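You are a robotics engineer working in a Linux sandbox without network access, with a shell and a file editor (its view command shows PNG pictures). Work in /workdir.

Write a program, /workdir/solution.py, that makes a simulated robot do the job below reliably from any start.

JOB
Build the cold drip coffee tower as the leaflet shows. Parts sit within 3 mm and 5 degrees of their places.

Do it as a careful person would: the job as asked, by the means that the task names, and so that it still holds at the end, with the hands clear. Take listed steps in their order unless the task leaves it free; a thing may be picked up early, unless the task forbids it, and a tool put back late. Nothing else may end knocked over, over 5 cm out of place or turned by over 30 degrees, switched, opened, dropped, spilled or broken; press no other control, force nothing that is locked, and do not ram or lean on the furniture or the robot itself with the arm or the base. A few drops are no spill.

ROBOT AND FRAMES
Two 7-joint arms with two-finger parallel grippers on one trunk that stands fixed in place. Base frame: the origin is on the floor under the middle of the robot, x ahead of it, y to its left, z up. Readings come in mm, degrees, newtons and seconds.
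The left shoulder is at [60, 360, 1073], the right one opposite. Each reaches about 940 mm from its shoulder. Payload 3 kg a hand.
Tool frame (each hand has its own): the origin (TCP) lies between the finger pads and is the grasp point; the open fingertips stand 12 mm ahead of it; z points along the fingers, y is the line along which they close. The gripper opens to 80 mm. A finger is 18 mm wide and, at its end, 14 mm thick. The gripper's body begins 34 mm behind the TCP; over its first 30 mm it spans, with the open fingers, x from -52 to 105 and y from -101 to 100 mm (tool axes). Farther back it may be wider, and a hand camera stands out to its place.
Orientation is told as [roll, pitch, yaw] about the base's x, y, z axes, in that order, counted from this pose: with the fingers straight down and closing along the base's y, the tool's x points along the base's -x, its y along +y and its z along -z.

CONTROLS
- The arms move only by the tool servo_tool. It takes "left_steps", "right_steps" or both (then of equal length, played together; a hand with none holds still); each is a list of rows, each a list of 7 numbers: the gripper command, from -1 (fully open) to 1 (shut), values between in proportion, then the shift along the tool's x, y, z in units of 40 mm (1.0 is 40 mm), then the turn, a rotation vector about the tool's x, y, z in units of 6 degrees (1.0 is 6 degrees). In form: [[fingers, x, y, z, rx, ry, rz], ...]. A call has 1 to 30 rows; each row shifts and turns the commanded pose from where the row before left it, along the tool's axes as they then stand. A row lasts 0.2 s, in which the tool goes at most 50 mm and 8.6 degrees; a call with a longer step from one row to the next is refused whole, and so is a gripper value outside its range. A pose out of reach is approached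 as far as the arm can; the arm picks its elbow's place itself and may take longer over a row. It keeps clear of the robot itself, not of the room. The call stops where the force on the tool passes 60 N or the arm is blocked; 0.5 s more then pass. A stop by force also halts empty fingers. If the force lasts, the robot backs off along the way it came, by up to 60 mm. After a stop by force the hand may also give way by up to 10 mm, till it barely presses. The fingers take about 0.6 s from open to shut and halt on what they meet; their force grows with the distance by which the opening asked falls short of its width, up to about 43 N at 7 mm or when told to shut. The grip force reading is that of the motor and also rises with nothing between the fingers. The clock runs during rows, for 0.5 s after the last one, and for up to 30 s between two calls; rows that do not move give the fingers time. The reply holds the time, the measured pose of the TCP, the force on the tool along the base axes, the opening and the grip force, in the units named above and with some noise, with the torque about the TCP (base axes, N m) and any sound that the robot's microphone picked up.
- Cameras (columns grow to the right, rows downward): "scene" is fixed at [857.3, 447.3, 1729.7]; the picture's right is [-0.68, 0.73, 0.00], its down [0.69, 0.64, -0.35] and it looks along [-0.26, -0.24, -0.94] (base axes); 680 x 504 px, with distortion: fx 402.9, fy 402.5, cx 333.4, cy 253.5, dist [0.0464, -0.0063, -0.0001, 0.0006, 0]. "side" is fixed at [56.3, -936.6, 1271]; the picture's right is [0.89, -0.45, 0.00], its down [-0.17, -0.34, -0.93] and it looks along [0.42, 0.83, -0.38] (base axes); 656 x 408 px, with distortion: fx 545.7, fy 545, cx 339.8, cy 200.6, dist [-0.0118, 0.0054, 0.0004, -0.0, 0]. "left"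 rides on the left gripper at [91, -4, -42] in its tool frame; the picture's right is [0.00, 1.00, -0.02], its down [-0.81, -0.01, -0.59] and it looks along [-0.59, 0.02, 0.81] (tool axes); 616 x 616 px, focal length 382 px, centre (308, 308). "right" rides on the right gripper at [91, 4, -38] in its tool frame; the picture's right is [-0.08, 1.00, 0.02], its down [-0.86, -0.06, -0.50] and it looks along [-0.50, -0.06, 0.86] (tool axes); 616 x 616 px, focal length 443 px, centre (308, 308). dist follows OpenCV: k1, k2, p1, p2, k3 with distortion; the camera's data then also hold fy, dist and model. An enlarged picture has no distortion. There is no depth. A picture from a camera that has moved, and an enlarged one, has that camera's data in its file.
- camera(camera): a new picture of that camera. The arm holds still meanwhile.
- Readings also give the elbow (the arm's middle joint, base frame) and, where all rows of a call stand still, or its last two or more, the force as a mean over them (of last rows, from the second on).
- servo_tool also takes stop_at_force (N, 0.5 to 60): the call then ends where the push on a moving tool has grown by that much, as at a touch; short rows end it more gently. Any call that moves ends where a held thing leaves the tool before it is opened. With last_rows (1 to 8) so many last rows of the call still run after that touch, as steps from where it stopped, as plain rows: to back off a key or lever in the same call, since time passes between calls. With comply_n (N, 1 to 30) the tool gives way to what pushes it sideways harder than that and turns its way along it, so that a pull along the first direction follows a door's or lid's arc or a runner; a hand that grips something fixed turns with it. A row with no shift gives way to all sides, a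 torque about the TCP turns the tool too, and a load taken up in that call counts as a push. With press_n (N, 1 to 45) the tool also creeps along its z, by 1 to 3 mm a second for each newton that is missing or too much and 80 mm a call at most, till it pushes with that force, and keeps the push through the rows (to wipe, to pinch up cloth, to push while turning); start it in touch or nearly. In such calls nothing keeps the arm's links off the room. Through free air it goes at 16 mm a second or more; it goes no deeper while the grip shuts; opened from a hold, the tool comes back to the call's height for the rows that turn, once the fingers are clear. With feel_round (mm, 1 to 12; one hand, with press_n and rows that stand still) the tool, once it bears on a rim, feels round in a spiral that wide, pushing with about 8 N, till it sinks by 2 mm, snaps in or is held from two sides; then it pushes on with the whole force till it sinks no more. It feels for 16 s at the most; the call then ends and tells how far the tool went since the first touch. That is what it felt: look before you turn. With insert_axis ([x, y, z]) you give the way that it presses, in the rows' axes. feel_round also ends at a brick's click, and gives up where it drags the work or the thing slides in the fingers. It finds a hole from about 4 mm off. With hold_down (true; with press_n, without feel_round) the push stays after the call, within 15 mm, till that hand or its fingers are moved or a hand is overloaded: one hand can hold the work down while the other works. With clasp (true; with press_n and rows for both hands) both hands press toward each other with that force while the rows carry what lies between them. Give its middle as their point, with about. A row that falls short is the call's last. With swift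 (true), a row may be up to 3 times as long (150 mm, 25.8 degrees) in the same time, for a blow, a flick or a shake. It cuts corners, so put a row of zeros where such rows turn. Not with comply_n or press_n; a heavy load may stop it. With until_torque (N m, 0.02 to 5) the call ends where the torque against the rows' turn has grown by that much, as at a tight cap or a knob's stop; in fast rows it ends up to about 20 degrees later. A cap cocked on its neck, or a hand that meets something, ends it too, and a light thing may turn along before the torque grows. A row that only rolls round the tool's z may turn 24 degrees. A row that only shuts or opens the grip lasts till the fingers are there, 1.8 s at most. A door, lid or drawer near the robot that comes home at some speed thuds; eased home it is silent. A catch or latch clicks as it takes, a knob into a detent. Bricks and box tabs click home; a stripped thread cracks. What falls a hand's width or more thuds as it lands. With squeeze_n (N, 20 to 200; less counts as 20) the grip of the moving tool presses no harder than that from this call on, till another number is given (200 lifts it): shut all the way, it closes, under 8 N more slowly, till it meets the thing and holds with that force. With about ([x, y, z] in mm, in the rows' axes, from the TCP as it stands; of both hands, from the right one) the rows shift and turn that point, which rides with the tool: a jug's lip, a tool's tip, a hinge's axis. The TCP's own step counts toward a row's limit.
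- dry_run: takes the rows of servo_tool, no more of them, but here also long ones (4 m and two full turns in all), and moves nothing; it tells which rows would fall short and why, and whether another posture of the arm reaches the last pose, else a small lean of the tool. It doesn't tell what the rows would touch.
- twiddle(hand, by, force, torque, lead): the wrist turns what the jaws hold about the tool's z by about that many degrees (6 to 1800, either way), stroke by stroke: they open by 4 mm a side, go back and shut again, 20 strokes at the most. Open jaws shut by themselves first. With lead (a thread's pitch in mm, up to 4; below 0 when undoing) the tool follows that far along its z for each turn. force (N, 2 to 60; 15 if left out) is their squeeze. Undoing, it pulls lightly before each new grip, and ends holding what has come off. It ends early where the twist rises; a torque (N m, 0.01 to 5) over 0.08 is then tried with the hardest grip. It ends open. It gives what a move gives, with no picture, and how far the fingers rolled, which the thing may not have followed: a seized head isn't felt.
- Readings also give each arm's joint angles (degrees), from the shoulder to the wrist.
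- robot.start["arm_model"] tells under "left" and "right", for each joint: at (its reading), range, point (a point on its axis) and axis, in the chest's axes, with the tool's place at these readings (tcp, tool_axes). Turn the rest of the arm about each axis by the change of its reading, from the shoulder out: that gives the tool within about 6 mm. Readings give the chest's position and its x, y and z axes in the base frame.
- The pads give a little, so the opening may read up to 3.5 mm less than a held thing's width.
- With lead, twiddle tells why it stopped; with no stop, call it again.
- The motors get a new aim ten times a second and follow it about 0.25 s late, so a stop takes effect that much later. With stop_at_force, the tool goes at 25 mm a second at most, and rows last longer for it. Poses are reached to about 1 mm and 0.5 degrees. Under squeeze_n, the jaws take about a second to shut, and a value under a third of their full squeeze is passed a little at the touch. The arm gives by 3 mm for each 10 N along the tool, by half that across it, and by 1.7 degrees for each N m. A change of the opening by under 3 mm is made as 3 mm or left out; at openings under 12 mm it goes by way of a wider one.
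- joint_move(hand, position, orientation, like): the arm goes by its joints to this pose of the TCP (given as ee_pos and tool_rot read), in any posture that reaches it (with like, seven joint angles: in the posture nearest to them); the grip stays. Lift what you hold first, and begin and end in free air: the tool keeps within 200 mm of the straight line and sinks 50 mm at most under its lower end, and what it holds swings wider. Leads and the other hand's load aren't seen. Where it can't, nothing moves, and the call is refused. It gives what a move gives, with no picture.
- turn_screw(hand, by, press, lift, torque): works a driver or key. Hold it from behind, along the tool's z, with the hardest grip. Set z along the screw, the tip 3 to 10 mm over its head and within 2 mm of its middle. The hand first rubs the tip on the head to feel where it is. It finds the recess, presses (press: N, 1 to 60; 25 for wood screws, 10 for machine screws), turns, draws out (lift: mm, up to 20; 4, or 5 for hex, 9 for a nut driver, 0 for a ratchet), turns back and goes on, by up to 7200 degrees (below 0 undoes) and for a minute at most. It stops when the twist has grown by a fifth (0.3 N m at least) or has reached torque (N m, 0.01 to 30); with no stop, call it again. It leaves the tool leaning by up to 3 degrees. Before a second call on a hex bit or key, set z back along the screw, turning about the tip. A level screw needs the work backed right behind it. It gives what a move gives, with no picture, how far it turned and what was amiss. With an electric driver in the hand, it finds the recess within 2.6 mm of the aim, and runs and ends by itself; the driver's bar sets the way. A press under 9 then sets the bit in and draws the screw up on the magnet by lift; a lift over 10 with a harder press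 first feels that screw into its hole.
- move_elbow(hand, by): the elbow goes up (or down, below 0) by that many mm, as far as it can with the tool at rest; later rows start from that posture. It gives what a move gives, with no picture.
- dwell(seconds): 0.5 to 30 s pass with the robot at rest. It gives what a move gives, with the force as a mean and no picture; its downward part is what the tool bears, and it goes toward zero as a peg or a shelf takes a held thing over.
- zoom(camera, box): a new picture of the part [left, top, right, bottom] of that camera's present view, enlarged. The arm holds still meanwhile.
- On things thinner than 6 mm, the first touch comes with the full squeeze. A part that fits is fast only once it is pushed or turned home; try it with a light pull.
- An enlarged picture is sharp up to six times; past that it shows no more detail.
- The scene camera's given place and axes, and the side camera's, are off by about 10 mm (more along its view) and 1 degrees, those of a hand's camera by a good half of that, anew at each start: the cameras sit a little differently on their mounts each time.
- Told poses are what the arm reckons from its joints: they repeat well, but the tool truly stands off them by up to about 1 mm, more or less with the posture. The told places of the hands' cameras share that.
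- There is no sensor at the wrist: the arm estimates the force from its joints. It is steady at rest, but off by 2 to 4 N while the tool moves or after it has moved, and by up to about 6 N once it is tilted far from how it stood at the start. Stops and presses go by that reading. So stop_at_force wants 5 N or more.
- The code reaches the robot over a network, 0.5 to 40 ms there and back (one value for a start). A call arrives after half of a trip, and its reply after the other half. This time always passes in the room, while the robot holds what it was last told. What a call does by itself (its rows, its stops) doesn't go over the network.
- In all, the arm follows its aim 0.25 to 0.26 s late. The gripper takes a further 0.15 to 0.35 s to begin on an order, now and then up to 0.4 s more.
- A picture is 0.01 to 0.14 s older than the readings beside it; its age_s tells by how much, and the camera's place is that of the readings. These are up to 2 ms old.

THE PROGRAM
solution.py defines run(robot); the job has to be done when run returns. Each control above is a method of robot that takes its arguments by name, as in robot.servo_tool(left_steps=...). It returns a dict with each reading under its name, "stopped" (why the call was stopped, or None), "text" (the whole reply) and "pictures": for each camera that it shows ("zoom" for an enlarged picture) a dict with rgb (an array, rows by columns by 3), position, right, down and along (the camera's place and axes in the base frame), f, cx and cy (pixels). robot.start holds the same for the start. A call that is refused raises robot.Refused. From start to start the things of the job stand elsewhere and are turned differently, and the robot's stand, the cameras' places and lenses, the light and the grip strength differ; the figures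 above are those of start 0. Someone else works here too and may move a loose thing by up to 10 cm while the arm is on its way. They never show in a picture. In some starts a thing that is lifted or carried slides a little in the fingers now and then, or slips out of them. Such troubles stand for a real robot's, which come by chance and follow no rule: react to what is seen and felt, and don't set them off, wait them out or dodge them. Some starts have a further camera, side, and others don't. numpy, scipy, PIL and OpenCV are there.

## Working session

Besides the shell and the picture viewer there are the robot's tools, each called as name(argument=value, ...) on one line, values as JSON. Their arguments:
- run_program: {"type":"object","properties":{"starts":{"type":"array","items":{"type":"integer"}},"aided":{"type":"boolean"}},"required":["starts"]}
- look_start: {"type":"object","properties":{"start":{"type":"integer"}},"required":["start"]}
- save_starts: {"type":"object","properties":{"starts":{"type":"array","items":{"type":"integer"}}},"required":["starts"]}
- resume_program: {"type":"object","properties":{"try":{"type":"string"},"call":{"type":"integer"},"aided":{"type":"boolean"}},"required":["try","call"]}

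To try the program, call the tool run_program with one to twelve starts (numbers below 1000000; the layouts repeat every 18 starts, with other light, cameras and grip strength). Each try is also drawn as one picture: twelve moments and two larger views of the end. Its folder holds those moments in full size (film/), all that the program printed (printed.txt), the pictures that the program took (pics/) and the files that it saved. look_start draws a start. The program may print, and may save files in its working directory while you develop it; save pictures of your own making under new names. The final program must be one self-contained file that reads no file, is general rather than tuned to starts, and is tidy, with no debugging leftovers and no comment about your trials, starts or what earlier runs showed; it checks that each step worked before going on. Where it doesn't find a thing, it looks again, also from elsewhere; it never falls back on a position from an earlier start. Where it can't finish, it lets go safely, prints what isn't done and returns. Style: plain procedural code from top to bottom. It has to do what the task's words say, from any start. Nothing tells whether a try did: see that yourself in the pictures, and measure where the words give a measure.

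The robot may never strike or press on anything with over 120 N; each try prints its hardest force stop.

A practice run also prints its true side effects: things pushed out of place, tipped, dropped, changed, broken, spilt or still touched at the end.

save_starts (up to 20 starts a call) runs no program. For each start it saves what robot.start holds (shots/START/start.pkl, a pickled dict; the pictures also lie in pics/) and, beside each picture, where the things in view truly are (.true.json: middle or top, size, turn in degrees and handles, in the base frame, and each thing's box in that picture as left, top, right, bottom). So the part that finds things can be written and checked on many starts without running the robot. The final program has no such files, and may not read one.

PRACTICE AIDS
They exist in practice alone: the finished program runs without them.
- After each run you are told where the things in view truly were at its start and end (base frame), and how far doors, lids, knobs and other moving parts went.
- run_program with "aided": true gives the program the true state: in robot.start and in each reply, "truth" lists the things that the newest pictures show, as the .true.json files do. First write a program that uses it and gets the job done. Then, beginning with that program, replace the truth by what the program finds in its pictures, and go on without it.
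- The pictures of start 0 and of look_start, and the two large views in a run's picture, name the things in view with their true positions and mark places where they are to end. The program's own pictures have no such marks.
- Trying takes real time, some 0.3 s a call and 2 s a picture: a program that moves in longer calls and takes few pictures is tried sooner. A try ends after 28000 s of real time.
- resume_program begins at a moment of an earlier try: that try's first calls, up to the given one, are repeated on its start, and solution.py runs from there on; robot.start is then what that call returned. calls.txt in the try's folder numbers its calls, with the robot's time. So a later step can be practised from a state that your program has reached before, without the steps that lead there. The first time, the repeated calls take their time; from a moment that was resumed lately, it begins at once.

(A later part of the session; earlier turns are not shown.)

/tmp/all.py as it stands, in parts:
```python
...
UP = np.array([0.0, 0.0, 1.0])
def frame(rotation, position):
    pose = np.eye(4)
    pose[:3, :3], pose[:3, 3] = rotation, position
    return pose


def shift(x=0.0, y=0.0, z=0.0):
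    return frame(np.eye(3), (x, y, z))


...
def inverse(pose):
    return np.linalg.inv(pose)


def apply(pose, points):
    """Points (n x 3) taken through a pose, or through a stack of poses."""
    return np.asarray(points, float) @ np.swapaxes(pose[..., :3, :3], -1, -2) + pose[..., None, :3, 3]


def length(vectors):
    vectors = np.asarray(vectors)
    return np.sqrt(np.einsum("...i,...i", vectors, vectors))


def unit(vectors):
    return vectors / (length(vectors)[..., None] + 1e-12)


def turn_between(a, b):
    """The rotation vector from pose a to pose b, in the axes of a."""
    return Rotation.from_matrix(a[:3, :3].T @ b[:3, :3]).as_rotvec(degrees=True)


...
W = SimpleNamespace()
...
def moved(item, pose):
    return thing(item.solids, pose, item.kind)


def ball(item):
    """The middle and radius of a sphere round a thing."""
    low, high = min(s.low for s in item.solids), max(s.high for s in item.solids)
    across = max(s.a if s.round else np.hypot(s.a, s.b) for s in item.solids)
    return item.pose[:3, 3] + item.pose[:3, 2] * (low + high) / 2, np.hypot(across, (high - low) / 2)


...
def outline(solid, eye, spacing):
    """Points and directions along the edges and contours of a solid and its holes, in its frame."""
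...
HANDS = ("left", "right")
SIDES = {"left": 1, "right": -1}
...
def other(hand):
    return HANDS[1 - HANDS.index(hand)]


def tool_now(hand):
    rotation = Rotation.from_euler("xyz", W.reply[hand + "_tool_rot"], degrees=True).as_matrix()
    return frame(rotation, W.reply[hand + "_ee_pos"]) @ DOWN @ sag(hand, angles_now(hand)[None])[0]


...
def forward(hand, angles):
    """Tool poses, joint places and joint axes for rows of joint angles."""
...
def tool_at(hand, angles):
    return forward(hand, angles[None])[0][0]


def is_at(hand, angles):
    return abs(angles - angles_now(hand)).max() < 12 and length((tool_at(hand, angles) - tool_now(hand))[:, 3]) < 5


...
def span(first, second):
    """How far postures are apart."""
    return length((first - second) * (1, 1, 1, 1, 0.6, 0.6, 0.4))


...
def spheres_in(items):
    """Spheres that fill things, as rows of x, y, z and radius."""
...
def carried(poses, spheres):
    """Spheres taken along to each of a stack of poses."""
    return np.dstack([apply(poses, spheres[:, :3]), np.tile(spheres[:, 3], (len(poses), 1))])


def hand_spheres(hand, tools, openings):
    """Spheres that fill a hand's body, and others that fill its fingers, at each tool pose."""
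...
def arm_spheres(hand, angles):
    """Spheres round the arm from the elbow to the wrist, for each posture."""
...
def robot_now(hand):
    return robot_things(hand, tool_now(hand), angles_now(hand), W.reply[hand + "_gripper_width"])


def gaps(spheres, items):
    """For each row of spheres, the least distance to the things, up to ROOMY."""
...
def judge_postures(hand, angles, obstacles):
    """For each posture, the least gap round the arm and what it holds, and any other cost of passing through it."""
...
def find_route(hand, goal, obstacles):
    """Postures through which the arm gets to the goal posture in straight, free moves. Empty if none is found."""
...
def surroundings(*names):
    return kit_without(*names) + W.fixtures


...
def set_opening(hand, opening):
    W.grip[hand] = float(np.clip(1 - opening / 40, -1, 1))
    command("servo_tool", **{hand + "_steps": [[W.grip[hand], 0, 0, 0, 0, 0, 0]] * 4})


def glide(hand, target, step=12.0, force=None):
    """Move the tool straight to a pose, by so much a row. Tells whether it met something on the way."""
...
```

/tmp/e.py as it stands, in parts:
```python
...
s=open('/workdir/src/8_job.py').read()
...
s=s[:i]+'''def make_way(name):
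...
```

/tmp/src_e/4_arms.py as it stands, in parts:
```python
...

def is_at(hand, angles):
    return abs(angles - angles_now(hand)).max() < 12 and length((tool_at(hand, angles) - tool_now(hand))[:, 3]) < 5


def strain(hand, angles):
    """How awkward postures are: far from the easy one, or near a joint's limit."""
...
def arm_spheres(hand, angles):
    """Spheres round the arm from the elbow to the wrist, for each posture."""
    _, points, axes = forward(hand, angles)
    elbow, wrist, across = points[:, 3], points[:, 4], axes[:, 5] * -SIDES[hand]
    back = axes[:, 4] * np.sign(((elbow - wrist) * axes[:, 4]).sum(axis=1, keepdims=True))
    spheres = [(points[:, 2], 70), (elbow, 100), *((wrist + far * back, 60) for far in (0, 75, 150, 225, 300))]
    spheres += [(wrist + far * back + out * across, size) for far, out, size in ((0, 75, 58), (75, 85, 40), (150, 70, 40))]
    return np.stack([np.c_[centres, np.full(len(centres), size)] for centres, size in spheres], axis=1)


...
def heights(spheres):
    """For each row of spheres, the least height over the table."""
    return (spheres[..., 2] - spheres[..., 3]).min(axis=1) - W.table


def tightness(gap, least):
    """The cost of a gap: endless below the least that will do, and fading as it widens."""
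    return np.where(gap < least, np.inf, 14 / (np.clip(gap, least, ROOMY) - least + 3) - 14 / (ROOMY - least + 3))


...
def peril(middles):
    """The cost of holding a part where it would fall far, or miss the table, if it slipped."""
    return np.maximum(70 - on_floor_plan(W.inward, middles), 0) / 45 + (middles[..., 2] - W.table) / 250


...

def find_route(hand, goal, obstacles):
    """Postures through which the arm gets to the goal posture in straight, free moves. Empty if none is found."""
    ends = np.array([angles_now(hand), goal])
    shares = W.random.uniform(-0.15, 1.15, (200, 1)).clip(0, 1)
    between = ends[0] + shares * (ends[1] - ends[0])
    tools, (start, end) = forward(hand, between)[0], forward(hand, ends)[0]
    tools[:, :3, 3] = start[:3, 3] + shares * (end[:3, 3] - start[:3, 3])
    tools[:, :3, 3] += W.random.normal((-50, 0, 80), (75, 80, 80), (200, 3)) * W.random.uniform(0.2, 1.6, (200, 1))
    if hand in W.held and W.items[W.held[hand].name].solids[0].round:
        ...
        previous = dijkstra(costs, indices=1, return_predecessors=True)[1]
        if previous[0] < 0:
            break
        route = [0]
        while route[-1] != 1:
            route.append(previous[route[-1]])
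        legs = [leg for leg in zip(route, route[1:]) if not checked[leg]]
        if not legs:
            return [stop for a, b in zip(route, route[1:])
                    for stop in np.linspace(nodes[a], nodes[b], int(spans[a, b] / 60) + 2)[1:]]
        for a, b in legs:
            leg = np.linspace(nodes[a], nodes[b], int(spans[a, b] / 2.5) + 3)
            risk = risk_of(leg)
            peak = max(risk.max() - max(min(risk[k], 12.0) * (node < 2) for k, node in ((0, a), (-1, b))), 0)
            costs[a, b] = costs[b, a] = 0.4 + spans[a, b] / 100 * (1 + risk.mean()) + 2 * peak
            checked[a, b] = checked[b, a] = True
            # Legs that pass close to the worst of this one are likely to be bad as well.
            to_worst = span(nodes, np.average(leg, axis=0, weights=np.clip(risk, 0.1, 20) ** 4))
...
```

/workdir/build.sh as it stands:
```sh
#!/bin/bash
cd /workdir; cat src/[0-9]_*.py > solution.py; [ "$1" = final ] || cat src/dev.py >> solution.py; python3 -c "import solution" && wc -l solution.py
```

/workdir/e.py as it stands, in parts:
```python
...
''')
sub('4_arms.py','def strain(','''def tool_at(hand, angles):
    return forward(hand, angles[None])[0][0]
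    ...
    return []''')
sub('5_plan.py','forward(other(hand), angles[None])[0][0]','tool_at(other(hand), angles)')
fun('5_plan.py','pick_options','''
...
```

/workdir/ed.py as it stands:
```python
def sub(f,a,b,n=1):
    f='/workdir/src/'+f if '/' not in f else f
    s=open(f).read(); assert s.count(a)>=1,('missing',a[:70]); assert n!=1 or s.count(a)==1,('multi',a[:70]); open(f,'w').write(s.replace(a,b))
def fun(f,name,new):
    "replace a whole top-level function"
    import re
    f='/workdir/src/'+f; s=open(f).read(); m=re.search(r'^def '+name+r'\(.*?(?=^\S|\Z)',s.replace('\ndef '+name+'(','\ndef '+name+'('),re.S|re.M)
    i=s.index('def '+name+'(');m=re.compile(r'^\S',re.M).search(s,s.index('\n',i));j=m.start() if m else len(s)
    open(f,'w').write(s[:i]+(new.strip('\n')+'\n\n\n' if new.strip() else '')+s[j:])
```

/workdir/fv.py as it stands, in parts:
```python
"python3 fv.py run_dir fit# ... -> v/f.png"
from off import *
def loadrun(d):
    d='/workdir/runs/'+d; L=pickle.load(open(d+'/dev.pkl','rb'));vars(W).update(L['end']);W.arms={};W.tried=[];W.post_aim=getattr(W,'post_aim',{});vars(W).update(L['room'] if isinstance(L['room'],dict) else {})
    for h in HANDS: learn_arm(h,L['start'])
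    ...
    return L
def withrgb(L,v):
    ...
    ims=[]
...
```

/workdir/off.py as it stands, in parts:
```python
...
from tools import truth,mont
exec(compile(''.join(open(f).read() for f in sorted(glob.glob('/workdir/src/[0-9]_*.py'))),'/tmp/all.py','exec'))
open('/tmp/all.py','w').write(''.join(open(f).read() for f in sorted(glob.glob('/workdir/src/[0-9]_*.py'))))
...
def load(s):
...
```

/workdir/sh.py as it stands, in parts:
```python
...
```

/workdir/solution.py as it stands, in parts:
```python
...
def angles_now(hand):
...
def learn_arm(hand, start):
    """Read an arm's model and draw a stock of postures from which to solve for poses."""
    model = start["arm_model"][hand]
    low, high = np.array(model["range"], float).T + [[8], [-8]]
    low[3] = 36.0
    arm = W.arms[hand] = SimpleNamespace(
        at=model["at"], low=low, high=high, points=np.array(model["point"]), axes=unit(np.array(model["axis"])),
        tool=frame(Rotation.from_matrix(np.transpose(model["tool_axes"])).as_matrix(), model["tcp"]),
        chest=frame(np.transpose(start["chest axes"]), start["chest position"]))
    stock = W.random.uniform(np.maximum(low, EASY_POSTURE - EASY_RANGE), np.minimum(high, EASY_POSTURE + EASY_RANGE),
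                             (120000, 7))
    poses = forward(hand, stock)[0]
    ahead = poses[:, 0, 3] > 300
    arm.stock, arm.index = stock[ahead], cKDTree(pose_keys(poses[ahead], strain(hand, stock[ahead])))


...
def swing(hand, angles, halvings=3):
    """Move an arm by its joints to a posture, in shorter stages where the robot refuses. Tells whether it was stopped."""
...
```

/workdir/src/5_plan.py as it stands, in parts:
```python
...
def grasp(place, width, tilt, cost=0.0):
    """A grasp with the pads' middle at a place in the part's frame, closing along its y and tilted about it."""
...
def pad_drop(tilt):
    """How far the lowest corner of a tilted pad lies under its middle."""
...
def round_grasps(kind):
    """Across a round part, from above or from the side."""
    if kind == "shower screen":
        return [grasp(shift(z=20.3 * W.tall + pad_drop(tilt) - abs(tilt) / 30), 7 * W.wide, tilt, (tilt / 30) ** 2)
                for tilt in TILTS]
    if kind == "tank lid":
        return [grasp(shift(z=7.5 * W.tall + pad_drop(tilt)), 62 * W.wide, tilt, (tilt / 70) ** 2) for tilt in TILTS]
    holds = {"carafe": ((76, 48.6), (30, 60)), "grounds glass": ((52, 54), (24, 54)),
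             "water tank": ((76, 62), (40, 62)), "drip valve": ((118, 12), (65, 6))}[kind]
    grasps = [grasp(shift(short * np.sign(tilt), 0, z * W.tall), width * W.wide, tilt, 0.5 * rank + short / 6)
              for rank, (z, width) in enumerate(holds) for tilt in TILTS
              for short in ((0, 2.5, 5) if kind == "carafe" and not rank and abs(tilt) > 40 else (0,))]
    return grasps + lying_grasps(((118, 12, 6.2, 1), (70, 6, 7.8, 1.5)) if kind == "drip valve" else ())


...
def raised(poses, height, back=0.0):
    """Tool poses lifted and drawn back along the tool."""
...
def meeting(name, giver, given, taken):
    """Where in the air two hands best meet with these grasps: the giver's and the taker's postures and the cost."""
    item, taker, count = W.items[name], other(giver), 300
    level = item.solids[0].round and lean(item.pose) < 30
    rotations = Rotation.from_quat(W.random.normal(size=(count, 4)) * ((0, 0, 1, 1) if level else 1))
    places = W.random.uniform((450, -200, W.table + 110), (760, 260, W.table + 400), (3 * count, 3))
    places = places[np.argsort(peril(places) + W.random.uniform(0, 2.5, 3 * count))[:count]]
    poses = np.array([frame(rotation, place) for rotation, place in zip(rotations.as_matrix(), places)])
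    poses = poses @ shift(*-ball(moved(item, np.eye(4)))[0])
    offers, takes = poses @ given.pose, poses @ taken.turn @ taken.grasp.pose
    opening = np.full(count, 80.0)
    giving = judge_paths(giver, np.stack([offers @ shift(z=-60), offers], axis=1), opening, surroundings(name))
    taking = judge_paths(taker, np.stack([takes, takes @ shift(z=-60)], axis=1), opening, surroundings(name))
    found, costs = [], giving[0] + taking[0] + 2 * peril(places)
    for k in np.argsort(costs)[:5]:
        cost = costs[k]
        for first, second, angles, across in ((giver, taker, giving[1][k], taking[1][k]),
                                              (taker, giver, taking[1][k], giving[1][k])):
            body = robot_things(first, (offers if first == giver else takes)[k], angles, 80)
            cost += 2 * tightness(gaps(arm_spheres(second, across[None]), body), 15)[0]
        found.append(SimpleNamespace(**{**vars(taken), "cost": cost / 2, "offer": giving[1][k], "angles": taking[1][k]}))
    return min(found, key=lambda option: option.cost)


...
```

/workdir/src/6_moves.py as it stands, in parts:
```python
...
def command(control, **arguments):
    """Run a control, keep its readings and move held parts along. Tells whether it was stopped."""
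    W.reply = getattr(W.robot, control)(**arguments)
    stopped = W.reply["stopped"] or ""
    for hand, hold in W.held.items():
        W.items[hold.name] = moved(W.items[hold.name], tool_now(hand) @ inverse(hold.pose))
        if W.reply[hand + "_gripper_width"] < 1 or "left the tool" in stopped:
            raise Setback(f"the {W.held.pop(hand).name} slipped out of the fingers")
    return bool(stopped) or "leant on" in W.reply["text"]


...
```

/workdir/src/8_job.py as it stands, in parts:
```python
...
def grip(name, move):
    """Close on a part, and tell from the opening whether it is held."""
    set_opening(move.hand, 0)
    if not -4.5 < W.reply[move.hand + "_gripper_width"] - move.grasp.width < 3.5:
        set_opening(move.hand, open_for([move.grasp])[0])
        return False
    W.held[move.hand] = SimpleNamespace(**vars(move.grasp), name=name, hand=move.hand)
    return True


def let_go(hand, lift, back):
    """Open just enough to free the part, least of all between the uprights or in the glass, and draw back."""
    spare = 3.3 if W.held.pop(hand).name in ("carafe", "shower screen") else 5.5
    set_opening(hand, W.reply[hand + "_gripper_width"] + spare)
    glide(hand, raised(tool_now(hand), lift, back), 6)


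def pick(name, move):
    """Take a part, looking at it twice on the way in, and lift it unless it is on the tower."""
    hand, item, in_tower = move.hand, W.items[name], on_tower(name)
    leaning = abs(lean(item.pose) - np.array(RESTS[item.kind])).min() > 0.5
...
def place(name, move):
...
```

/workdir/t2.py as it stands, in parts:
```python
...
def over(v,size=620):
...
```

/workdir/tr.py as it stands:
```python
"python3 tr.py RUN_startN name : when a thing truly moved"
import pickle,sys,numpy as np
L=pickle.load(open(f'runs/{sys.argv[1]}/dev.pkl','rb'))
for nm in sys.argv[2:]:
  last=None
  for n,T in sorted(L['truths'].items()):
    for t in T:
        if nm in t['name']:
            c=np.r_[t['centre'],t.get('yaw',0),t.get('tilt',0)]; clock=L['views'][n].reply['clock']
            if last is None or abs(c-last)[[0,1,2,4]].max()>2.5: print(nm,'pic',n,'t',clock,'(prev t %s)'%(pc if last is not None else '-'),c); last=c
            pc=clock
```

```bash
cd /workdir && export OMP_NUM_THREADS=1 && grep -v "fit#" runs/025_start45/dev.txt | awk '/HAND_OVER pale/{f=1} f' | cut -c1-150 | head -24; cat t2.py; cat t7.py
```

```text
HAND_OVER pale shelf r[28,20,6 t90 - w13]1.7 t 472.9 state 12 call 261
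   swing l 474.9 [546. -16. 893.] [ 44.  38.   6.  93. -42.  81. -64.] dq 1 w 50.7  
   swing l 476.6 [492. -36. 855.] [  54.   45.    8.   98.  -67.   94. -104.] dq 1 w 50.7  
   swing l 478.1 [609.  37. 953.] [  47.   36.    3.  106.  -89.   91. -134.] dq 1 w 50.7  
   opening r 25.4 25.5
   swing r 482.8 [ 527. -333. 1110.] [ -1.  -7. -10. 123.  36.  84. -79.] dq 0 w 25.5  
   swing r 485.1 [ 652. -191. 1080.] [  12.   18.   -2.   92.   18.   82. -106.] dq 2 w 25.5  
   swing r 486.7 [ 703.   15. 1025.] [  25.   43.    7.   61.    1.   79. -133.] dq 0 w 25.5  
   glide r 490.3 hand_over [ -1.5   5.  -25.8] left [-0.1 -0.5 -0.8] 0.2 dF [0.6 0.4 0.5] w 25.5 
   glide r 493.2 hand_over [ -3.4   1.6 -35.6] left [-0.7  0.1  1. ] 0.3 dF [0.9 0.1 1.1] w 25.5 
   opening r 0.0 13.5
   grip pale shelf 13.4 13.5 61.6 True
   opening l 56.2 56.7
   glide l 499.7 let_go [-44.6 -40.1   1.9] left [ 0.  -0.1  0.3] 0.0 dF [-0.2 -0.1  0.7] w 56.7 
   swing l 501.7 [459. 126. 941.] [  37.   10.    7.  128.  -39.   74. -103.] dq 1 w 56.7  
   swing l 503.5 [380. 153. 969.] [ 23. -16.   9. 150.   6.  54. -71.] dq 0 w 56.7  
   swing l 505.8 [ 546.  310. 1238.] [  3. -20.  -6. 121.  28.  70. -63.] dq 1 w 56.7  
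   swing l 508.5 [ 396.  322. 1145.] [ -4. -56.  -5. 163.  42.  56. -59.] dq 2 w 56.7  
PLACE pale shelf r[28,20,6 t90 - w13]3.5 t 508.5 state 13 call 283
   swing r 510.1 [ 562.  155. 1101.] [  36.   34.   11.   65.   -0.   82. -118.] dq 1 w 13.5  
   swing r 512.5 [ 601.   99. 1129.] [  48.   28.    9.   84.  -69.   84. -140.] dq 2 w 13.5  
   swing r 514.5 [ 566.   96. 1003.] [  50.   23.    2.  120. -126.   66. -120.] dq 1 w 13.5  
   glide r 516.8 place [0. 0. 0.] left [ 0.   0.  -0.1] 0.0 dF [0.1 0.  0.1] w 13.5 
   glide r 520.8 place [-79.7  -6.6  25.5] left [-0.2  0.6  0.4] 0.0 dF [-1.7  0.6  0.7] w 13.5 
from fv import *
def over(v,size=620):
    r,c=np.mgrid[0:v.rgb.shape[0],0:v.rgb.shape[1]]
    d,_=render(v.blinds+W.fixtures[:1],v.pose[:3,3],rays_through(v,np.c_[c.ravel(),r.ravel()].astype(float)))
    d=np.minimum(d.reshape(r.shape),3000); e=(ndimage.maximum_filter(d,2)-ndimage.minimum_filter(d,2))>40
    im=np.clip(v.rgb[...,::-1]*(130/np.median(v.rgb)),0,255).astype(np.uint8); im[e]=(0,0,255)
    return cv2.resize(im,(size,size))
if __name__=='__main__':
    ims=[]
    for d,ns in (('015_start6',[51,52]),('015_start7',[12]),('015_start0',[41]),('015_start9',[79]),('015_start6',[49])):
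        L=loadrun(d)
        ims+=[over(withrgb(L,L['views'][n]),520) for n in ns]
    cv2.imwrite('v/f.png',np.vstack([np.hstack(ims[:3]),np.hstack(ims[3:])]))
"route finder test on logged states"
from fv import *
tot=[];fails=0;T=0
for d in sys.argv[1:]:
    L=loadrun(d)
    for n,name,move,st in L['states']:
        vars(W).update(st);W.random=np.random.default_rng(1)
        hand,goal=(other(move.hand),move.offer) if n=='hand_over' else (move.hand,move.angles)
        obstacles = surroundings(*(hold.name for hold in W.held.values() if hold.hand == hand)) + robot_now(other(hand))
        t=time.time();r=find_route(hand,goal,obstacles);T+=time.time()-t
        if not r: fails+=1;print('FAIL',d,n,name);continue
        P=np.array([angles_now(hand)]+r);fine=np.vstack([np.linspace(a,b,12) for a,b in zip(P,P[1:])])
        g,c=judge_postures(hand,fine,obstacles)
        tot.append((len(r),span(P[1:],P[:-1]).sum(),min(g.min()-min(g[0],g[-1]),0),g.min()<8,c.max()))
print(fails,len(tot),np.mean(tot,axis=0),T)
```

```bash
cd /workdir && export OMP_NUM_THREADS=1 && cat > gp.py <<'E'
"python3 gp.py RUN_startN t0 t1 : model gaps along the logged joint moves"
from fv import *
d=sys.argv[1];t0,t1=map(float,sys.argv[2:4]);L=loadrun(d)
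P=L['path']
for a,b in zip(P,P[1:]):
    if not t0<b[1]<=t1 or b[0]!='joint_move': continue
    st=[s for s in L['states'] if s[3]['reply']['clock']<b[1]][-1][3];vars(W).update(st)
    k=int(abs(a[2][1]-b[2][1]).max()>abs(a[2][0]-b[2][0]).max());h=HANDS[k]
    Q=np.linspace(a[2][k],b[2][k],30);T=forward(h,Q)[0]
    obs={n:i for n,i in W.items.items() if n not in [x.name for x in W.held.values()]}
    G=dict(zip(('body','fing','arm'),(*hand_spheres(h,T,b[3][k]),arm_spheres(h,Q))))
    if h in W.held: G['load']=carried(T@inverse(W.held[h].pose),spheres_in([moved(W.items[W.held[h].name],np.eye(4))]))
    o=[]
    for g,S in G.items():
        n=min(obs,key=lambda n:gaps(S,[obs[n]]).min());D=gaps(S.reshape(-1,1,4),[obs[n]]).reshape(len(Q),-1);i,j=np.unravel_index(D.argmin(),D.shape)
        if D.min()<40:
            pts=np.vstack([apply(obs[n].pose,outline(s,UP,3)[0]) for s in obs[n].solids]);p=pts[length(pts-S[i,j,:3]).argmin()]
            o.append('%s %.0f %s at %.2f sph%d %s pt(tool) %s'%(g,D.min(),n,i/29,j,apply(inverse(T[i]),[S[i,j,:3]])[0].round(),apply(inverse(T[i]),[p])[0].round()))
    print(b[1],h,b[2][k].round(),'; '.join(o),b[-1][:50])
E
python3 gp.py 025_start45 470 516; python3 gp.py 025_start53 375 391
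```

```text
474.9 left [ 43.  38.   7.  93. -42.  81. -64.] body 31 first upright at 0.00 sph27 [  6.  86. -48.] pt(tool) [ 45.  93. -26.]; load 28 second upright at 0.55 sph5 [100.  19.  69.] pt(tool) [125.  35.  87.] 
476.6 left [  54.   45.    8.   98.  -67.   94. -104.] load 16 first upright at 0.38 sph5 [100.  19.  69.] pt(tool) [117.  31.  76.] 
478.1 left [  47.   36.    2.  106.  -89.   90. -135.] load -12 first upright at 0.97 sph51 [47.  4. 38.] pt(tool) [49.  3. 39.] 
482.8 right [ -0.  -7. -10. 123.  36.  84. -78.]  
485.1 right [  10.   18.    0.   92.   18.   81. -105.]  
486.7 right [  24.   43.    7.   61.    1.   79. -133.]  
501.7 left [  36.   10.    8.  127.  -40.   75. -103.] load -11 first upright at 0.21 sph8 [94. -4. 65.] pt(tool) [96. -6. 67.] 
503.5 left [ 23. -16.   9. 151.   6.  53. -71.]  
505.8 left [  4. -21.  -7. 121.  27.  70. -63.]  
508.5 left [ -3. -56.  -6. 163.  41.  56. -58.]  
510.1 right [  36.   34.   12.   65.   -1.   83. -118.] body 35 first upright at 0.00 sph7 [ -6.   7. -48.] pt(tool) [-19.   2.   0.]; fing -3 first upright at 0.07 sph16 [-2. 14.  5.] pt(tool) [-4. 13. 11.]; load -11 first upright at 0.00 sph61 [-13.   0.  32.] pt(tool) [-10.  -6.  31.] 
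512.5 right [  49.   28.    7.   84.  -68.   83. -140.]  
514.5 right [  49.   22.    3.  120. -126.   66. -121.]  
384.9 right [ 41.  38.  -3.  77. -54. 117. -52.] body 23 second upright at 0.59 sph47 [  -0.    0. -210.] pt(tool) [  -2.  -68. -199.] 
387.0 right [ 21.  41.   3.  68.  -0. 119.   5.] body 10 second upright at 0.41 sph47 [   0.    0. -210.] pt(tool) [ -57.  -14. -215.] the right wrist leant on something, up to 8 N
389.2 right [ 41.  38.  -3.  77. -54. 117. -52.] body 10 second upright at 0.59 sph47 [   0.   -0. -210.] pt(tool) [ -57.  -13. -215.] the right wrist leant on something, up to 9 N
```

```bash
cd /workdir && export OMP_NUM_THREADS=1 && python3 - <<'E'
from t2 import *
L=loadrun('025_start53');st=L['states'][10][3];vars(W).update(st)
a=np.array([41,38,-3,77,-54,117,-52.]);b=np.array([21,41,3,68,0,119,5.])
it=W.items['second upright'];print(ball(it)[0],ball(W.items['first upright'])[0])
pts=np.vstack([apply(it.pose,outline(s,UP,3)[0]) for s in it.solids])
for f in np.linspace(0,1,9):
    q=a+f*(b-a);T,P,A=forward('right',q[None]);T,P,A=T[0],P[0],A[0]
    z=T[:3,2];o=T[:3,3]-207*z;x=unit(P[4]-o);y=A[5]*-SIDES['right']
    F=frame(np.c_[x,y,z],o);p=pts[length(pts-o).argmin()]
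    print(f,T[:3,3].round(),'j7',o.round(),'wrist',P[4].round(),'pt',p.round(),apply(inverse(F),[p])[0].round(),length(P[4]-o).round())
for n in (80,81,82,83,84): print(n,L['views'][n].camera,L['views'][n].reply['clock'],[(t['centre'],t['tilt']) for t in L['truths'][n] if 'upright' in t['name']])
E
grep -n " 38[2-9]\.\| 39[01]\." runs/025_start53/calls.txt | cut -c1-120
```

```text
[709.95  32.98 966.4 ] [825.97  21.14 966.4 ]
0.0 [ 620. -144. 1077.] j7 [ 628.   55. 1131.] wrist [ 559.   44. 1184.] pt [ 705.   42. 1096.] [-79. -24.  19.] 88.0
0.125 [ 613. -153. 1059.] j7 [ 642.   39. 1131.] wrist [ 575.   28. 1187.] pt [ 704.   34. 1096.] [-69. -18.   8.] 88.0
0.25 [ 606. -159. 1044.] j7 [ 654.   22. 1132.] wrist [ 590.   11. 1190.] pt [ 703.   25. 1096.] [-60.  -9.   1.] 88.0
0.375 [ 598. -161. 1030.] j7 [ 666.    6. 1132.] wrist [ 605.   -6. 1194.] pt [ 703.   25. 1096.] [-54.   7. -10.] 88.0
0.5 [ 591. -160. 1019.] j7 [ 678.  -11. 1134.] wrist [ 618.  -25. 1197.] pt [ 704.   23. 1096.] [-50.  23. -15.] 88.0
0.625 [ 585. -156. 1011.] j7 [ 689.  -27. 1136.] wrist [ 632.  -43. 1200.] pt [ 704.   23. 1096.] [-48.  43. -15.] 88.0
0.75 [ 581. -151. 1007.] j7 [ 700.  -44. 1138.] wrist [ 644.  -63. 1204.] pt [ 707.   23. 1096.] [-50.  61. -11.] 88.0
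0.875 [ 578. -143. 1005.] j7 [ 711.  -61. 1142.] wrist [ 656.  -83. 1207.] pt [ 714.   22. 1096.] [-57.  77.  -5.] 88.0
1.0 [ 578. -135. 1007.] j7 [ 721.  -79. 1145.] wrist [ 668. -104. 1211.] pt [ 714.   22. 1096.] [-61.  94.  10.] 88.0
80 scene 363.0 [([826.0, 20.0, 966.0], 0), ([710.0, 32.0, 966.0], 0)]
81 right 372.9 [([826.0, 20.0, 966.0], 0), ([710.0, 32.0, 966.0], 0)]
82 right 375.4 [([826.0, 20.0, 966.0], 0), ([710.0, 32.0, 966.0], 0)]
83 left 390.9 [([841.0, 15.0, 966.0], 0), ([728.0, -10.0, 966.0], 0)]
84 scene 390.9 [([841.0, 15.0, 966.0], 0), ([728.0, -10.0, 966.0], 0)]
246:246 382.9 s servo_tool
247:247 384.9 s joint_move
248:248 387.0 s joint_move
249:249 389.2 s joint_move
250:250 390.9 s servo_tool
251:251 391.0 s zoom
252:252 391.0 s zoom
```

```bash
cd /workdir && cat src/x_ref.py; cat > src/x_wr.py <<'E'
def run(robot):
    import pickle
    st = pickle.load(open('/workdir/shots/17/start.pkl', 'rb')) if False else None
    W.robot, W.reply, W.random, W.held, W.arms = robot, robot.start, np.random.default_rng(0), {}, {}
    W.trim = {h: np.zeros(13) for h in HANDS}
    learn_arm('right', START)
    a = angles_now('right'); b = np.array([20, 41, 4, 68, -1, 119, 5.])
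    for f in np.linspace(0.1, 1, 10):
        swing('right', a + f * (b - a)); t = W.reply['text']; q = angles_now('right')
        r = robot.zoom(camera='left', box=[100, 60, 500, 460]) if f < 0.55 else robot.camera(camera='scene')
        T = r['truth']['things'] if isinstance(r['truth'], dict) else r['truth']
        print('%.1f' % f, q.round(), 'leant' in t, [x['centre'] for x in T if 'upright' in x['name']])
E
cat > mkx.py <<'E'
"python3 mkx.py RUN_startN src/x_file.py : build a resume experiment with START = that try's start readings"
import sys,pickle,glob
L=pickle.load(open(f'runs/{sys.argv[1]}/dev.pkl','rb'))
open('solution.py','w').write(''.join(open(f).read() for f in sorted(glob.glob('src/[0-9]_*.py')))+'\nSTART = '+repr({k:L['start'][k] for k in ('arm_model','chest axes','chest position')})+'\n'+open(sys.argv[2]).read())
E
python3 mkx.py 025_start53 src/x_wr.py && python3 -c "import solution"
```

```text
import pickle
np.set_printoptions(suppress=True, precision=1, linewidth=200, legacy='1.25')
def run(robot):
    r = robot.start
    c = r['clock']
    hand, q = {512: ('right', [38, 21, 8, 103, 30, 15, -74]), 192: ('left', [-2, 55, 21, 96, 128, 92, -40]), 324: ('left', [-4, -73, -6, 154, 21, 63, -64])}[min((512, 192, 324), key=lambda t: abs(t - c))]
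    W.arms = {}; W.random = np.random.default_rng(0); W.reply = r
    for h in HANDS: learn_arm(h, r)
    q = np.array(q, float); q0 = angles_now(hand)
    for share in (1, .5, 1, .75, .6, .7, .8, .9, 1):
        a = q0 + share * (q - q0)
        tool = tool_at(hand, a)
        o = Rotation.from_matrix((tool @ DOWN)[:3, :3]).as_euler("xyz", degrees=True)
        try:
            W.reply = robot.joint_move(hand=hand, position=tool[:3, 3].tolist(), orientation=o.tolist(), like=a.tolist()); print(share, 'ok', a, angles_now(hand))
        except robot.Refused as e: print(share, tool[:3, 3], o, 'REF', e)
```

resume_program(try="025_start53", call=247, aided=true)

```text
start 53: the program ran to its end; ended at 394 s after 20 calls; force stops 0; side effects: dt cup is still touched; picture: runs/026_start53/film.png
truly, at the start (base frame, mm): tower base middle [768.0, 26.0, 841.0], turned 174.0 degrees; tower upright middle [675.0, 247.0, 831.0], turned 8.0 degrees; tower upright middle [753.0, 390.0, 831.0], turned 11.0 degrees; pale shelf middle [579.0, 51.0, 833.0], turned -93.0 degrees; dark shelf middle [867.0, 226.0, 833.0], turned -96.0 degrees; glass carafe middle [628.0, -107.0, 874.0], turned -63.0 degrees; grounds glass middle [668.0, -236.0, 860.0], turned 167.0 degrees; shower screen middle [740.0, -302.0, 841.0], turned -173.0 degrees; water tank middle [811.0, -254.0, 875.0], turned -160.0 degrees; drip valve middle [813.0, -146.0, 903.0], turned -176.0 degrees; tank lid middle [575.0, -190.0, 836.0], turned 30.0 degrees; valve holder middle [813.0, -146.0, 841.0], turned -84.0 degrees; tumbler middle [954.0, -297.0, 874.0], turned -150.0 degrees; door lever middle [362.0, 582.0, 1094.0], turned to -0.0 degrees (shut 0.0, open 40.0)
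truly, at the end (base frame, mm): tower base middle [768.0, 26.0, 841.0], turned 174.0 degrees; tower upright middle [826.0, 20.0, 966.0], turned -6.0 degrees; tower upright middle [710.0, 32.0, 966.0], turned -6.0 degrees; pale shelf middle [767.0, 26.0, 973.0], turned 174.0 degrees; dark shelf middle [867.0, 226.0, 833.0], turned -96.0 degrees; glass carafe middle [768.0, 26.0, 901.0], turned -99.0 degrees; grounds glass middle [590.0, -138.0, 984.0], turned 85.0 degrees; shower screen middle [740.0, -302.0, 841.0], turned -173.0 degrees; water tank middle [811.0, -254.0, 875.0], turned -160.0 degrees; drip valve middle [813.0, -146.0, 903.0], turned -176.0 degrees; tank lid middle [575.0, -190.0, 836.0], turned 30.0 degrees; door lever middle [362.0, 582.0, 1094.0], turned to -0.0 degrees (shut 0.0, open 40.0); valve holder middle [813.0, -146.0, 841.0], turned -84.0 degrees; tumbler middle [954.0, -297.0, 874.0], turned -150.0 degrees; door middle [52.0, 580.0, 1071.0], turned to 0.0 degrees (shut 0.0, open 100.0)
truly, parts that move: door lever turns from 0 (shut) to 40 (open) degrees: -0 at the start, -0 to -0 on the way, -0 at the end; door turns from 0 (shut) to 100 (open) degrees: 0 at the start, 0 to 0 on the way, 0 at the end
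0.1 [ 40.  38.  -3.  76. -49. 117. -46.] False [[826.0, 20.0, 966.0], [710.0, 32.0, 966.0]]
0.2 [ 38.  38.  -3.  75. -43. 117. -41.] False [[826.0, 20.0, 966.0], [710.0, 32.0, 966.0]]
0.3 [ 36.  39.  -3.  74. -37. 117. -35.] False [[826.0, 20.0, 966.0], [710.0, 32.0, 966.0]]
0.4 [ 33.  39.  -1.  73. -33. 118. -29.] False [[826.0, 20.0, 966.0], [710.0, 32.0, 966.0]]
0.5 [ 31.  39.  -1.  72. -27. 118. -24.] False [[826.0, 20.0, 966.0], [710.0, 32.0, 966.0]]
0.6 [ 30.  40.  -1.  72. -21. 118. -18.] False [[826.0, 20.0, 966.0], [710.0, 32.0, 966.0]]
0.7 [ 27.  40.   1.  70. -17. 118. -12.] False [[826.0, 20.0, 966.0], [710.0, 32.0, 966.0]]
0.8 [ 25.  40.   1.  70. -11. 118.  -7.] False [[826.0, 20.0, 966.0], [710.0, 32.0, 966.0]]
0.9 [ 22.  40.   4.  69.  -6. 119.  -1.] False [[826.0, 20.0, 966.0], [710.0, 32.0, 966.0]]
1.0 [ 20.  41.   3.  68.  -0. 119.   5.] False [[826.0, 20.0, 966.0], [710.0, 32.0, 966.0]]
```

```bash
cd /workdir && export OMP_NUM_THREADS=1 && grep -H "joint_move.*stopped" runs/02[45]*/dev.txt | cut -c1-140; python3 - <<'E'
from fv import *
for d in sorted(glob.glob('runs/025_start*')):
    if not any('joint_move' in l and 'left the tool' in l for l in open(d+'/dev.txt')): continue
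    L=loadrun(d[5:]);P=L['path']
    for a,b in zip(P,P[1:]):
        if b[0]=='joint_move' and 'left the tool' in b[-1]:
            n,name,move,st=[s for s in L['states'] if s[3]['reply']['clock']<b[1]][-1];vars(W).update(st)
            hand,goal=(other(move.hand),move.offer) if n=='hand_over' else (move.hand,move.angles);k=HANDS.index(hand)
            r=find_route(hand,goal,surroundings(name)+robot_now(other(hand)))
            R=[angles_now(hand)]+r;i=np.argmin([span(q,a[2][k]) for q in R]);g=R[i+1]
            print(d,'%.1f s'%(b[1]-a[1]),'\n goal',(g-a[2][k]).round(1),'\n went',(b[2][k]-a[2][k]).round(1),((b[2][k]-a[2][k])/(g-a[2][k])).round(2))
E
```

```text
runs/024_start11/dev.txt:   ! joint_move 704.9 stopped (right hand): the force on the tool passed its limit at 71 N (the readings are from a
runs/024_start4/dev.txt:   ! joint_move 840.8 heard: thud stopped (left hand): the held thing left the tool; the commanded pose is now the m
runs/025_start36/dev.txt:   ! joint_move 657.7 heard: thud stopped (left hand): the held thing left the tool; the commanded pose is now the 
runs/025_start45/dev.txt:   ! joint_move 138.3 stopped (right hand): the held thing left the tool; the commanded pose is now the measured on
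runs/025_start46/dev.txt:   ! joint_move 600.7 stopped (left hand): the held thing left the tool; the commanded pose is now the measured one
runs/025_start36 1.5 s 
 goal [ 0.6 -4.8  1.5 -7.5  4.1 12.7 -1.2] 
 went [-0.2 -4.8  2.5 -7.6  3.6 13.1 -1.2] [-0.32  1.01  1.68  1.01  0.87  1.03  0.96]
runs/025_start45 1.5 s 
 goal [ 4.9 -4.7  3.6  1.1  2.8  8.5  1.4] 
 went [ 5.4 -4.7  2.9  1.1  3.2  8.1  1.2] [1.1  0.99 0.8  0.99 1.13 0.96 0.84]
runs/025_start46 1.7 s 
 goal [-25.7 -23.   -5.3   2.7  10.7  20.6 -13.7] 
 went [-25.  -21.4  -4.    2.4   9.8  18.8 -13. ] [0.97 0.93 0.75 0.89 0.91 0.91 0.95]
```

```bash
cd /workdir && export OMP_NUM_THREADS=1; grep -v "fit#" runs/025_start37/dev.txt | awk '/let_go/{f=1} f' | cut -c1-150 | head -16; python3 - <<'E'
from fv import *
L=loadrun('025_start37');print(W.post,angles_now('left'),angles_now('right'))
for h in HANDS:
    obs=surroundings()+robot_now(other(h))
    print(h,judge_postures(h,np.array([angles_now(h),W.post[h]]),obs),is_at(h,W.post[h]),tool_now(h)[:3,3],tool_at(h,W.post[h])[:3,3],W.trim[h])
E
```

```text
   glide r 152.1 let_go [-19.5  29.1  60.7] left [ 0.   0.2 -0.4] 0.1 dF [-0.9 -0.4 -2.9] w 10.0 
   swing r 162.5 [530. -37. 846.] [ 42.  38.  -3.  97. -17.  76. -44.] dq 1 w 10.0  
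   swing r 164.3 [ 360. -143.  934.] [ 34.   5.  -3. 133.  10.  81. -37.] dq 3 w 10.0  
   swing r 165.7 [ 369. -271.  929.] [  6.   3. -12. 144.  37.  84. -48.] dq 5 w 10.0  
   swing r 167.2 [ 383. -401.  946.] [-21.   0. -21. 156.  64.  88. -58.] dq 13 w 10.0  
   swing r 168.3 [ 383. -401.  947.] [-21.   0. -21. 156.  64.  88. -58.] dq 13 w 10.0  
   swing r 169.5 [ 383. -401.  947.] [-21.   0. -21. 156.  64.  88. -58.] dq 13 w 10.0  
   swing r 170.6 [ 383. -401.  947.] [-21.   0. -21. 156.  64.  88. -58.] dq 13 w 10.0  
   swing r 171.7 [ 383. -401.  947.] [-21.   0. -21. 156.  64.  88. -58.] dq 13 w 10.0  
Setback: there is no free route
   opening l 80.0 80.0
   swing r 174.8 [ 383. -401.  947.] [-21.   0. -21. 156.  64.  88. -58.] dq 13 w 10.0  
   swing r 175.9 [ 383. -401.  947.] [-21.   0. -21. 156.  64.  88. -58.] dq 13 w 10.0  
   swing r 177.1 [ 383. -401.  947.] [-21.   0. -21. 156.  64.  88. -58.] dq 13 w 10.0  
   swing r 178.2 [ 383. -401.  947.] [-21.   0. -21. 156.  64.  88. -58.] dq 13 w 10.0  
   swing r 179.3 [ 383. -401.  947.] [-21.   0. -21. 156.  64.  88. -58.] dq 13 w 10.0  
{'left': array([  1.55, -42.38,  -6.1 , 157.64,  28.69,  44.19, -38.33]), 'right': array([-21.07,   0.35, -20.54, 156.08,  64.23,  88.26, -58.34])} [  1.8 -42.4  -6.3 157.8  28.6  44.  -38.1] [ -7.6   0.1 -34.  156.3  64.2  88.  -58.2]
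left (array([40., 40.]), array([0., 0.])) True [ 451.18  344.8  1119.77] [ 451.27  344.29 1120.4 ] [-3.68  0.62  7.21 -0.02  0.03  0.39 -0.03 -0.01  0.    0.07 -0.01 -0.11  0.  ]
right (array([40., 40.]), array([0., 0.])) False [ 382.74 -401.07  946.7 ] [ 383.53 -402.06  947.26] [-0.54  0.26  4.8  -0.4   0.79  0.36  0.06  0.07  0.01  0.05 -0.03 -0.07  0.  ]
```

```bash
cd /workdir && export OMP_NUM_THREADS=1 && python3 - <<'E'
from ed import *
fun('4_arms.py','is_at','''
def is_at(hand, angles):
    tools, joints, _ = forward(hand, np.array([angles, angles_now(hand)]))
    return length(joints[0] - joints[1]).max() < 70 and length(tools[0, :, 3] - tools[1, :, 3]) + length(turn_between(*tools)) < 6
''')
sub('4_arms.py','''def find_route(hand, goal, obstacles):''','''def stages(hand, first, last, obstacles):
    """The arm strays from the line of a long move, so a leg is cut the shorter the closer it passes to things."""
    gap = judge_postures(hand, np.linspace(first, last, 30), obstacles)[0].min()
    return np.linspace(first, last, int(span(first, last) / max(gap, 15)) + 2)[1:]


def find_route(hand, goal, obstacles):''')
sub('4_arms.py','''            return [stop for a, b in zip(route, route[1:])
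                    for stop in np.linspace(nodes[a], nodes[b], int(spans[a, b] / 60) + 2)[1:]]''','''            return [stop for a, b in zip(route, route[1:]) for stop in stages(hand, nodes[a], nodes[b], obstacles)]''')
sub('4_arms.py','''    spheres = [(points[:, 2], 70), (elbow, 100), *''','''    spheres = [(points[:, 2], 70), (elbow, 100), (points[:, 6], 56), *''')
sub('5_plan.py','''    found, costs = [], giving[0] + taking[0] + 2 * peril(places)
''','''    load = carried(poses, spheres_in([moved(item, np.eye(4))]))
    room = np.minimum(gaps(load, surroundings(name)), heights(load))
    found, costs = [], giving[0] + taking[0] + 2 * peril(places) + 2 * tightness(room, 15)
''')
sub('5_plan.py','''    holds = {"carafe": ((76, 48.6), (30, 60)), "grounds glass": ((52, 54), (24, 54)),
             "water tank": ((76, 62), (40, 62)), "drip valve": ((118, 12), (65, 6))}[kind]
    grasps = [grasp(shift(short * np.sign(tilt), 0, z * W.tall), width * W.wide, tilt, 0.5 * rank + short / 6)
              for rank, (z, width) in enumerate(holds) for tilt in TILTS
              for short in ((0, 2.5, 5) if kind == "carafe" and not rank and abs(tilt) > 40 else (0,))]
''','''    holds = {"carafe": [(30, 60, 0.5)], "grounds glass": [(52, 54, 0), (24, 54, 0.5)],
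             "water tank": [(76, 62, 0), (40, 62, 0.5)], "drip valve": [(118, 12, 0), (65, 6, 0.5)]}[kind]
    grasps = [grasp(shift(z=z * W.tall), width * W.wide, tilt, cost) for z, width, cost in holds for tilt in TILTS]
    if kind == "carafe":
        # By the neck, clear of the shoulder. Only the fingers' thin ends may fit between the uprights.
        grasps += [grasp(shift(short * np.sign(tilt), 0, 67 * W.tall + pad_drop(tilt)), 48.6 * W.wide, tilt, short / 6)
                   for tilt in TILTS for short in (0, 2.5, 5) if abs(tilt) > 40 or not short]
''')
sub('8_job.py','''    if not -4.5 < W.reply[move.hand + "_gripper_width"] - move.grasp.width < 3.5:''','''    if not -4.5 < W.reply[move.hand + "_gripper_width"] - move.grasp.width < (1.2 if name == "carafe" else 3.5):''')
fun('8_job.py','let_go','''
def let_go(hand, lift, back):
    """Open just enough to free the part, least of all between the uprights or in the glass, and draw back."""
    name, tool = W.held.pop(hand).name, tool_now(hand)
    set_opening(hand, W.reply[hand + "_gripper_width"] + (3.3 if name in ("carafe", "shower screen") else 5.5))
    if name == "carafe":
        # Should the fingers rub on the uprights, sliding down as well as back leaves the tower in its place.
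        glide(hand, raised(tool, 5 * tool[2, 2] - 3, 5), 1)
    glide(hand, raised(tool, lift, back), 6)
''')
E
grep -n "blinds\|\[-9" src/*.py; python3 - <<'E'
from fv import *
L=loadrun('025_start37');T,P,A=forward('left',angles_now('left')[None]);print(apply(inverse(T[0]),P[0]))
E
(python3 t8.py 1 9 10 > /tmp/a.txt & python3 t8.py 11 12 0 14 > /tmp/b.txt; wait; cat /tmp/a.txt /tmp/b.txt | grep -v "^  ")
```

```text
src/2_vision.py:39:        view.blinds = robot_now(other(camera)) + robot_now(camera)[-9:-2]
src/2_vision.py:44:        view.pose, view.blinds = W.scene, robot_now("left") + robot_now("right")
src/2_vision.py:91:    depth, colour = render([*items, *others, *view.blinds], eye, rays_through(view, beside))
src/3_survey.py:70:    own = [SimpleNamespace(**{**vars(view), "pose": mount(hand), "blinds": []}) for view in views if view.camera == hand]
src/3_survey.py:115:        depth, _ = render(view.blinds, view.pose[:3, 3], rays_through(view, np.c_[columns.ravel(), rows.ravel()]))
[[ 356.78 -110.49 -125.53]
 [ 356.78 -110.49 -125.53]
 [ 422.13 -234.38 -408.83]
 [ 344.57 -219.99 -433.01]
 [  69.31  -54.31 -207.05]
 [  69.31  -54.31 -207.05]
 [   0.06    0.   -100.  ]]
1 0.897 7.3 ['l[5,0,74 t60 ^ w43]2.5', 'l[5,0,74 t60 ^ w43]4.8']
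9 relay 18.0 ['r[1,0,78 t30 ^ w41]0.8', 'r[1,0,78 t30 ^ w41]0.3']
9 0.852 12.1 ['l[8,0,72 t90 ^ w41]2.9', 'l[8,0,72 t90 ^ w41]9.2']
10 0.897 8.7 ['r[7,0,79 t60 ^ w43]2.3', 'r[7,0,79 t60 ^ w43]6.4']
11 relay 16.0 ['l[-1,0,75 t30 v w43]0.9', 'l[-1,0,75 t30 v w43]0.3']
11 0.897 5.5 ['l[5,0,74 t60 ^ w43]0.7', 'l[5,0,74 t60 ^ w43]4.8']
12 relay 15.8 ['r[1,0,73 t30 ^ w42]1.1', 'r[1,0,73 t30 ^ w42]0.6']
12 0.879 6.5 ['l[7,0,71 t60 ^ w42]1.0', 'l[7,0,71 t60 ^ w42]5.5']
0 0.918 5.8 ['l[7,0,76 t60 ^ w44]1.1', 'l[7,0,76 t60 ^ w44]4.7']
14 0.940 5.7 ['l[7,0,73 t45 ^ w45]1.6', 'l[7,0,73 t45 ^ w45]4.1']
```

```bash
cd /workdir && export OMP_NUM_THREADS=1 && python3 - <<'E'
from ed import *
sub('4_arms.py','''    _, points, axes = forward(hand, angles)
    elbow, wrist, across''','''    tools, points, axes = forward(hand, angles)
    elbow, wrist, across''')
sub('4_arms.py','''    spheres = [(points[:, 2], 70), (elbow, 100), (points[:, 6], 56), *((wrist + far * back, 60) for far in (0, 75, 150, 225, 300))]''','''    spheres = [(points[:, 2], 70), (elbow, 100), (tools[:, :3, 3] - 207 * tools[:, :3, 2], 54)]
    spheres += [(wrist + far * back, 60) for far in (0, 75, 150, 225, 300)]''')
E
python3 - <<'E'
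from t2 import *
ims=[]
for d in ('025_start53','025_start45','025_start46'):
    L=loadrun(d)
    V=[v for v in L['views'] if v.camera=='scene' and v.f<500][:1]
    t=[s[3]['reply']['clock'] for s in L['states'] if s[0]=='hand_over'][0]
    V+=[v for v in L['views'] if v.reply['clock']>t][3:4]
    for v in V:
        im=over(withrgb(L,v),1000 if v.camera=='scene' else 500)
        ims.append(im[200:950,200:950] if v.camera=='scene' else im)
ims=[cv2.resize(i,(500,500)) for i in ims]
cv2.imwrite('v/f.png',np.vstack([np.hstack(ims[::2]),np.hstack(ims[1::2])]))
E
```

```text
Traceback (most recent call last):
  File "<stdin>", line 12, in <module>
ValueError: all the input array dimensions except for the concatenation axis must match exactly, but along dimension 1, the array at index 0 has size 1000 and the array at index 1 has size 500
```

View /workdir/v/f.png

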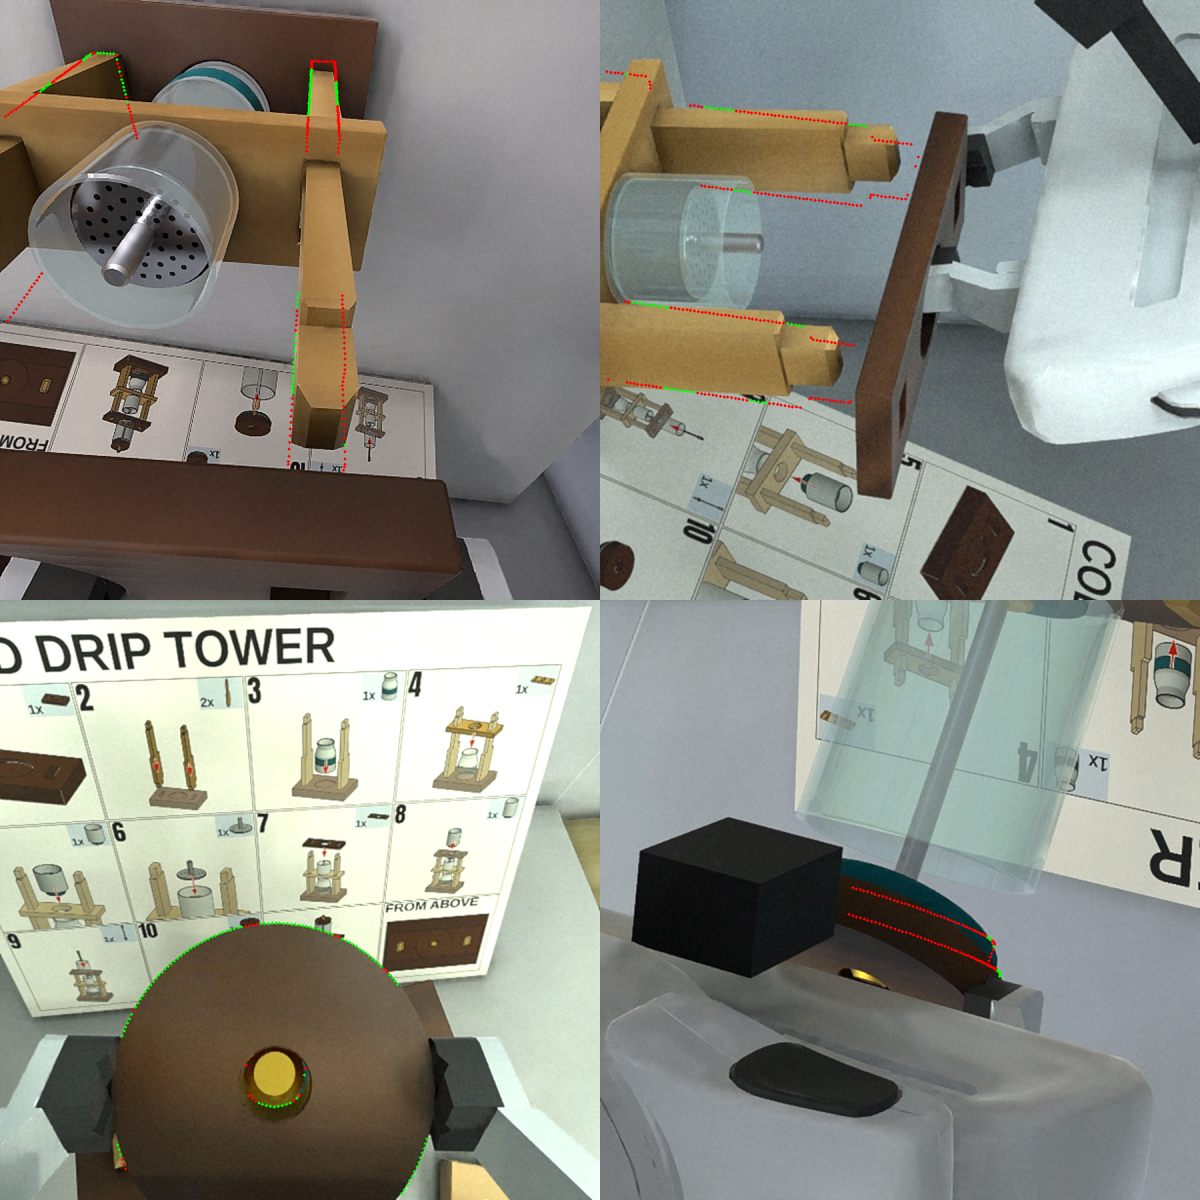

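```bash
cd /workdir && export OMP_NUM_THREADS=1 && ./build.sh && python3 t7.py 025_start53 025_start46
```

```text
2077 solution.py
0 51 [ 4.   93.56 -2.15  0.02  1.36] 6.4832024574279785
```

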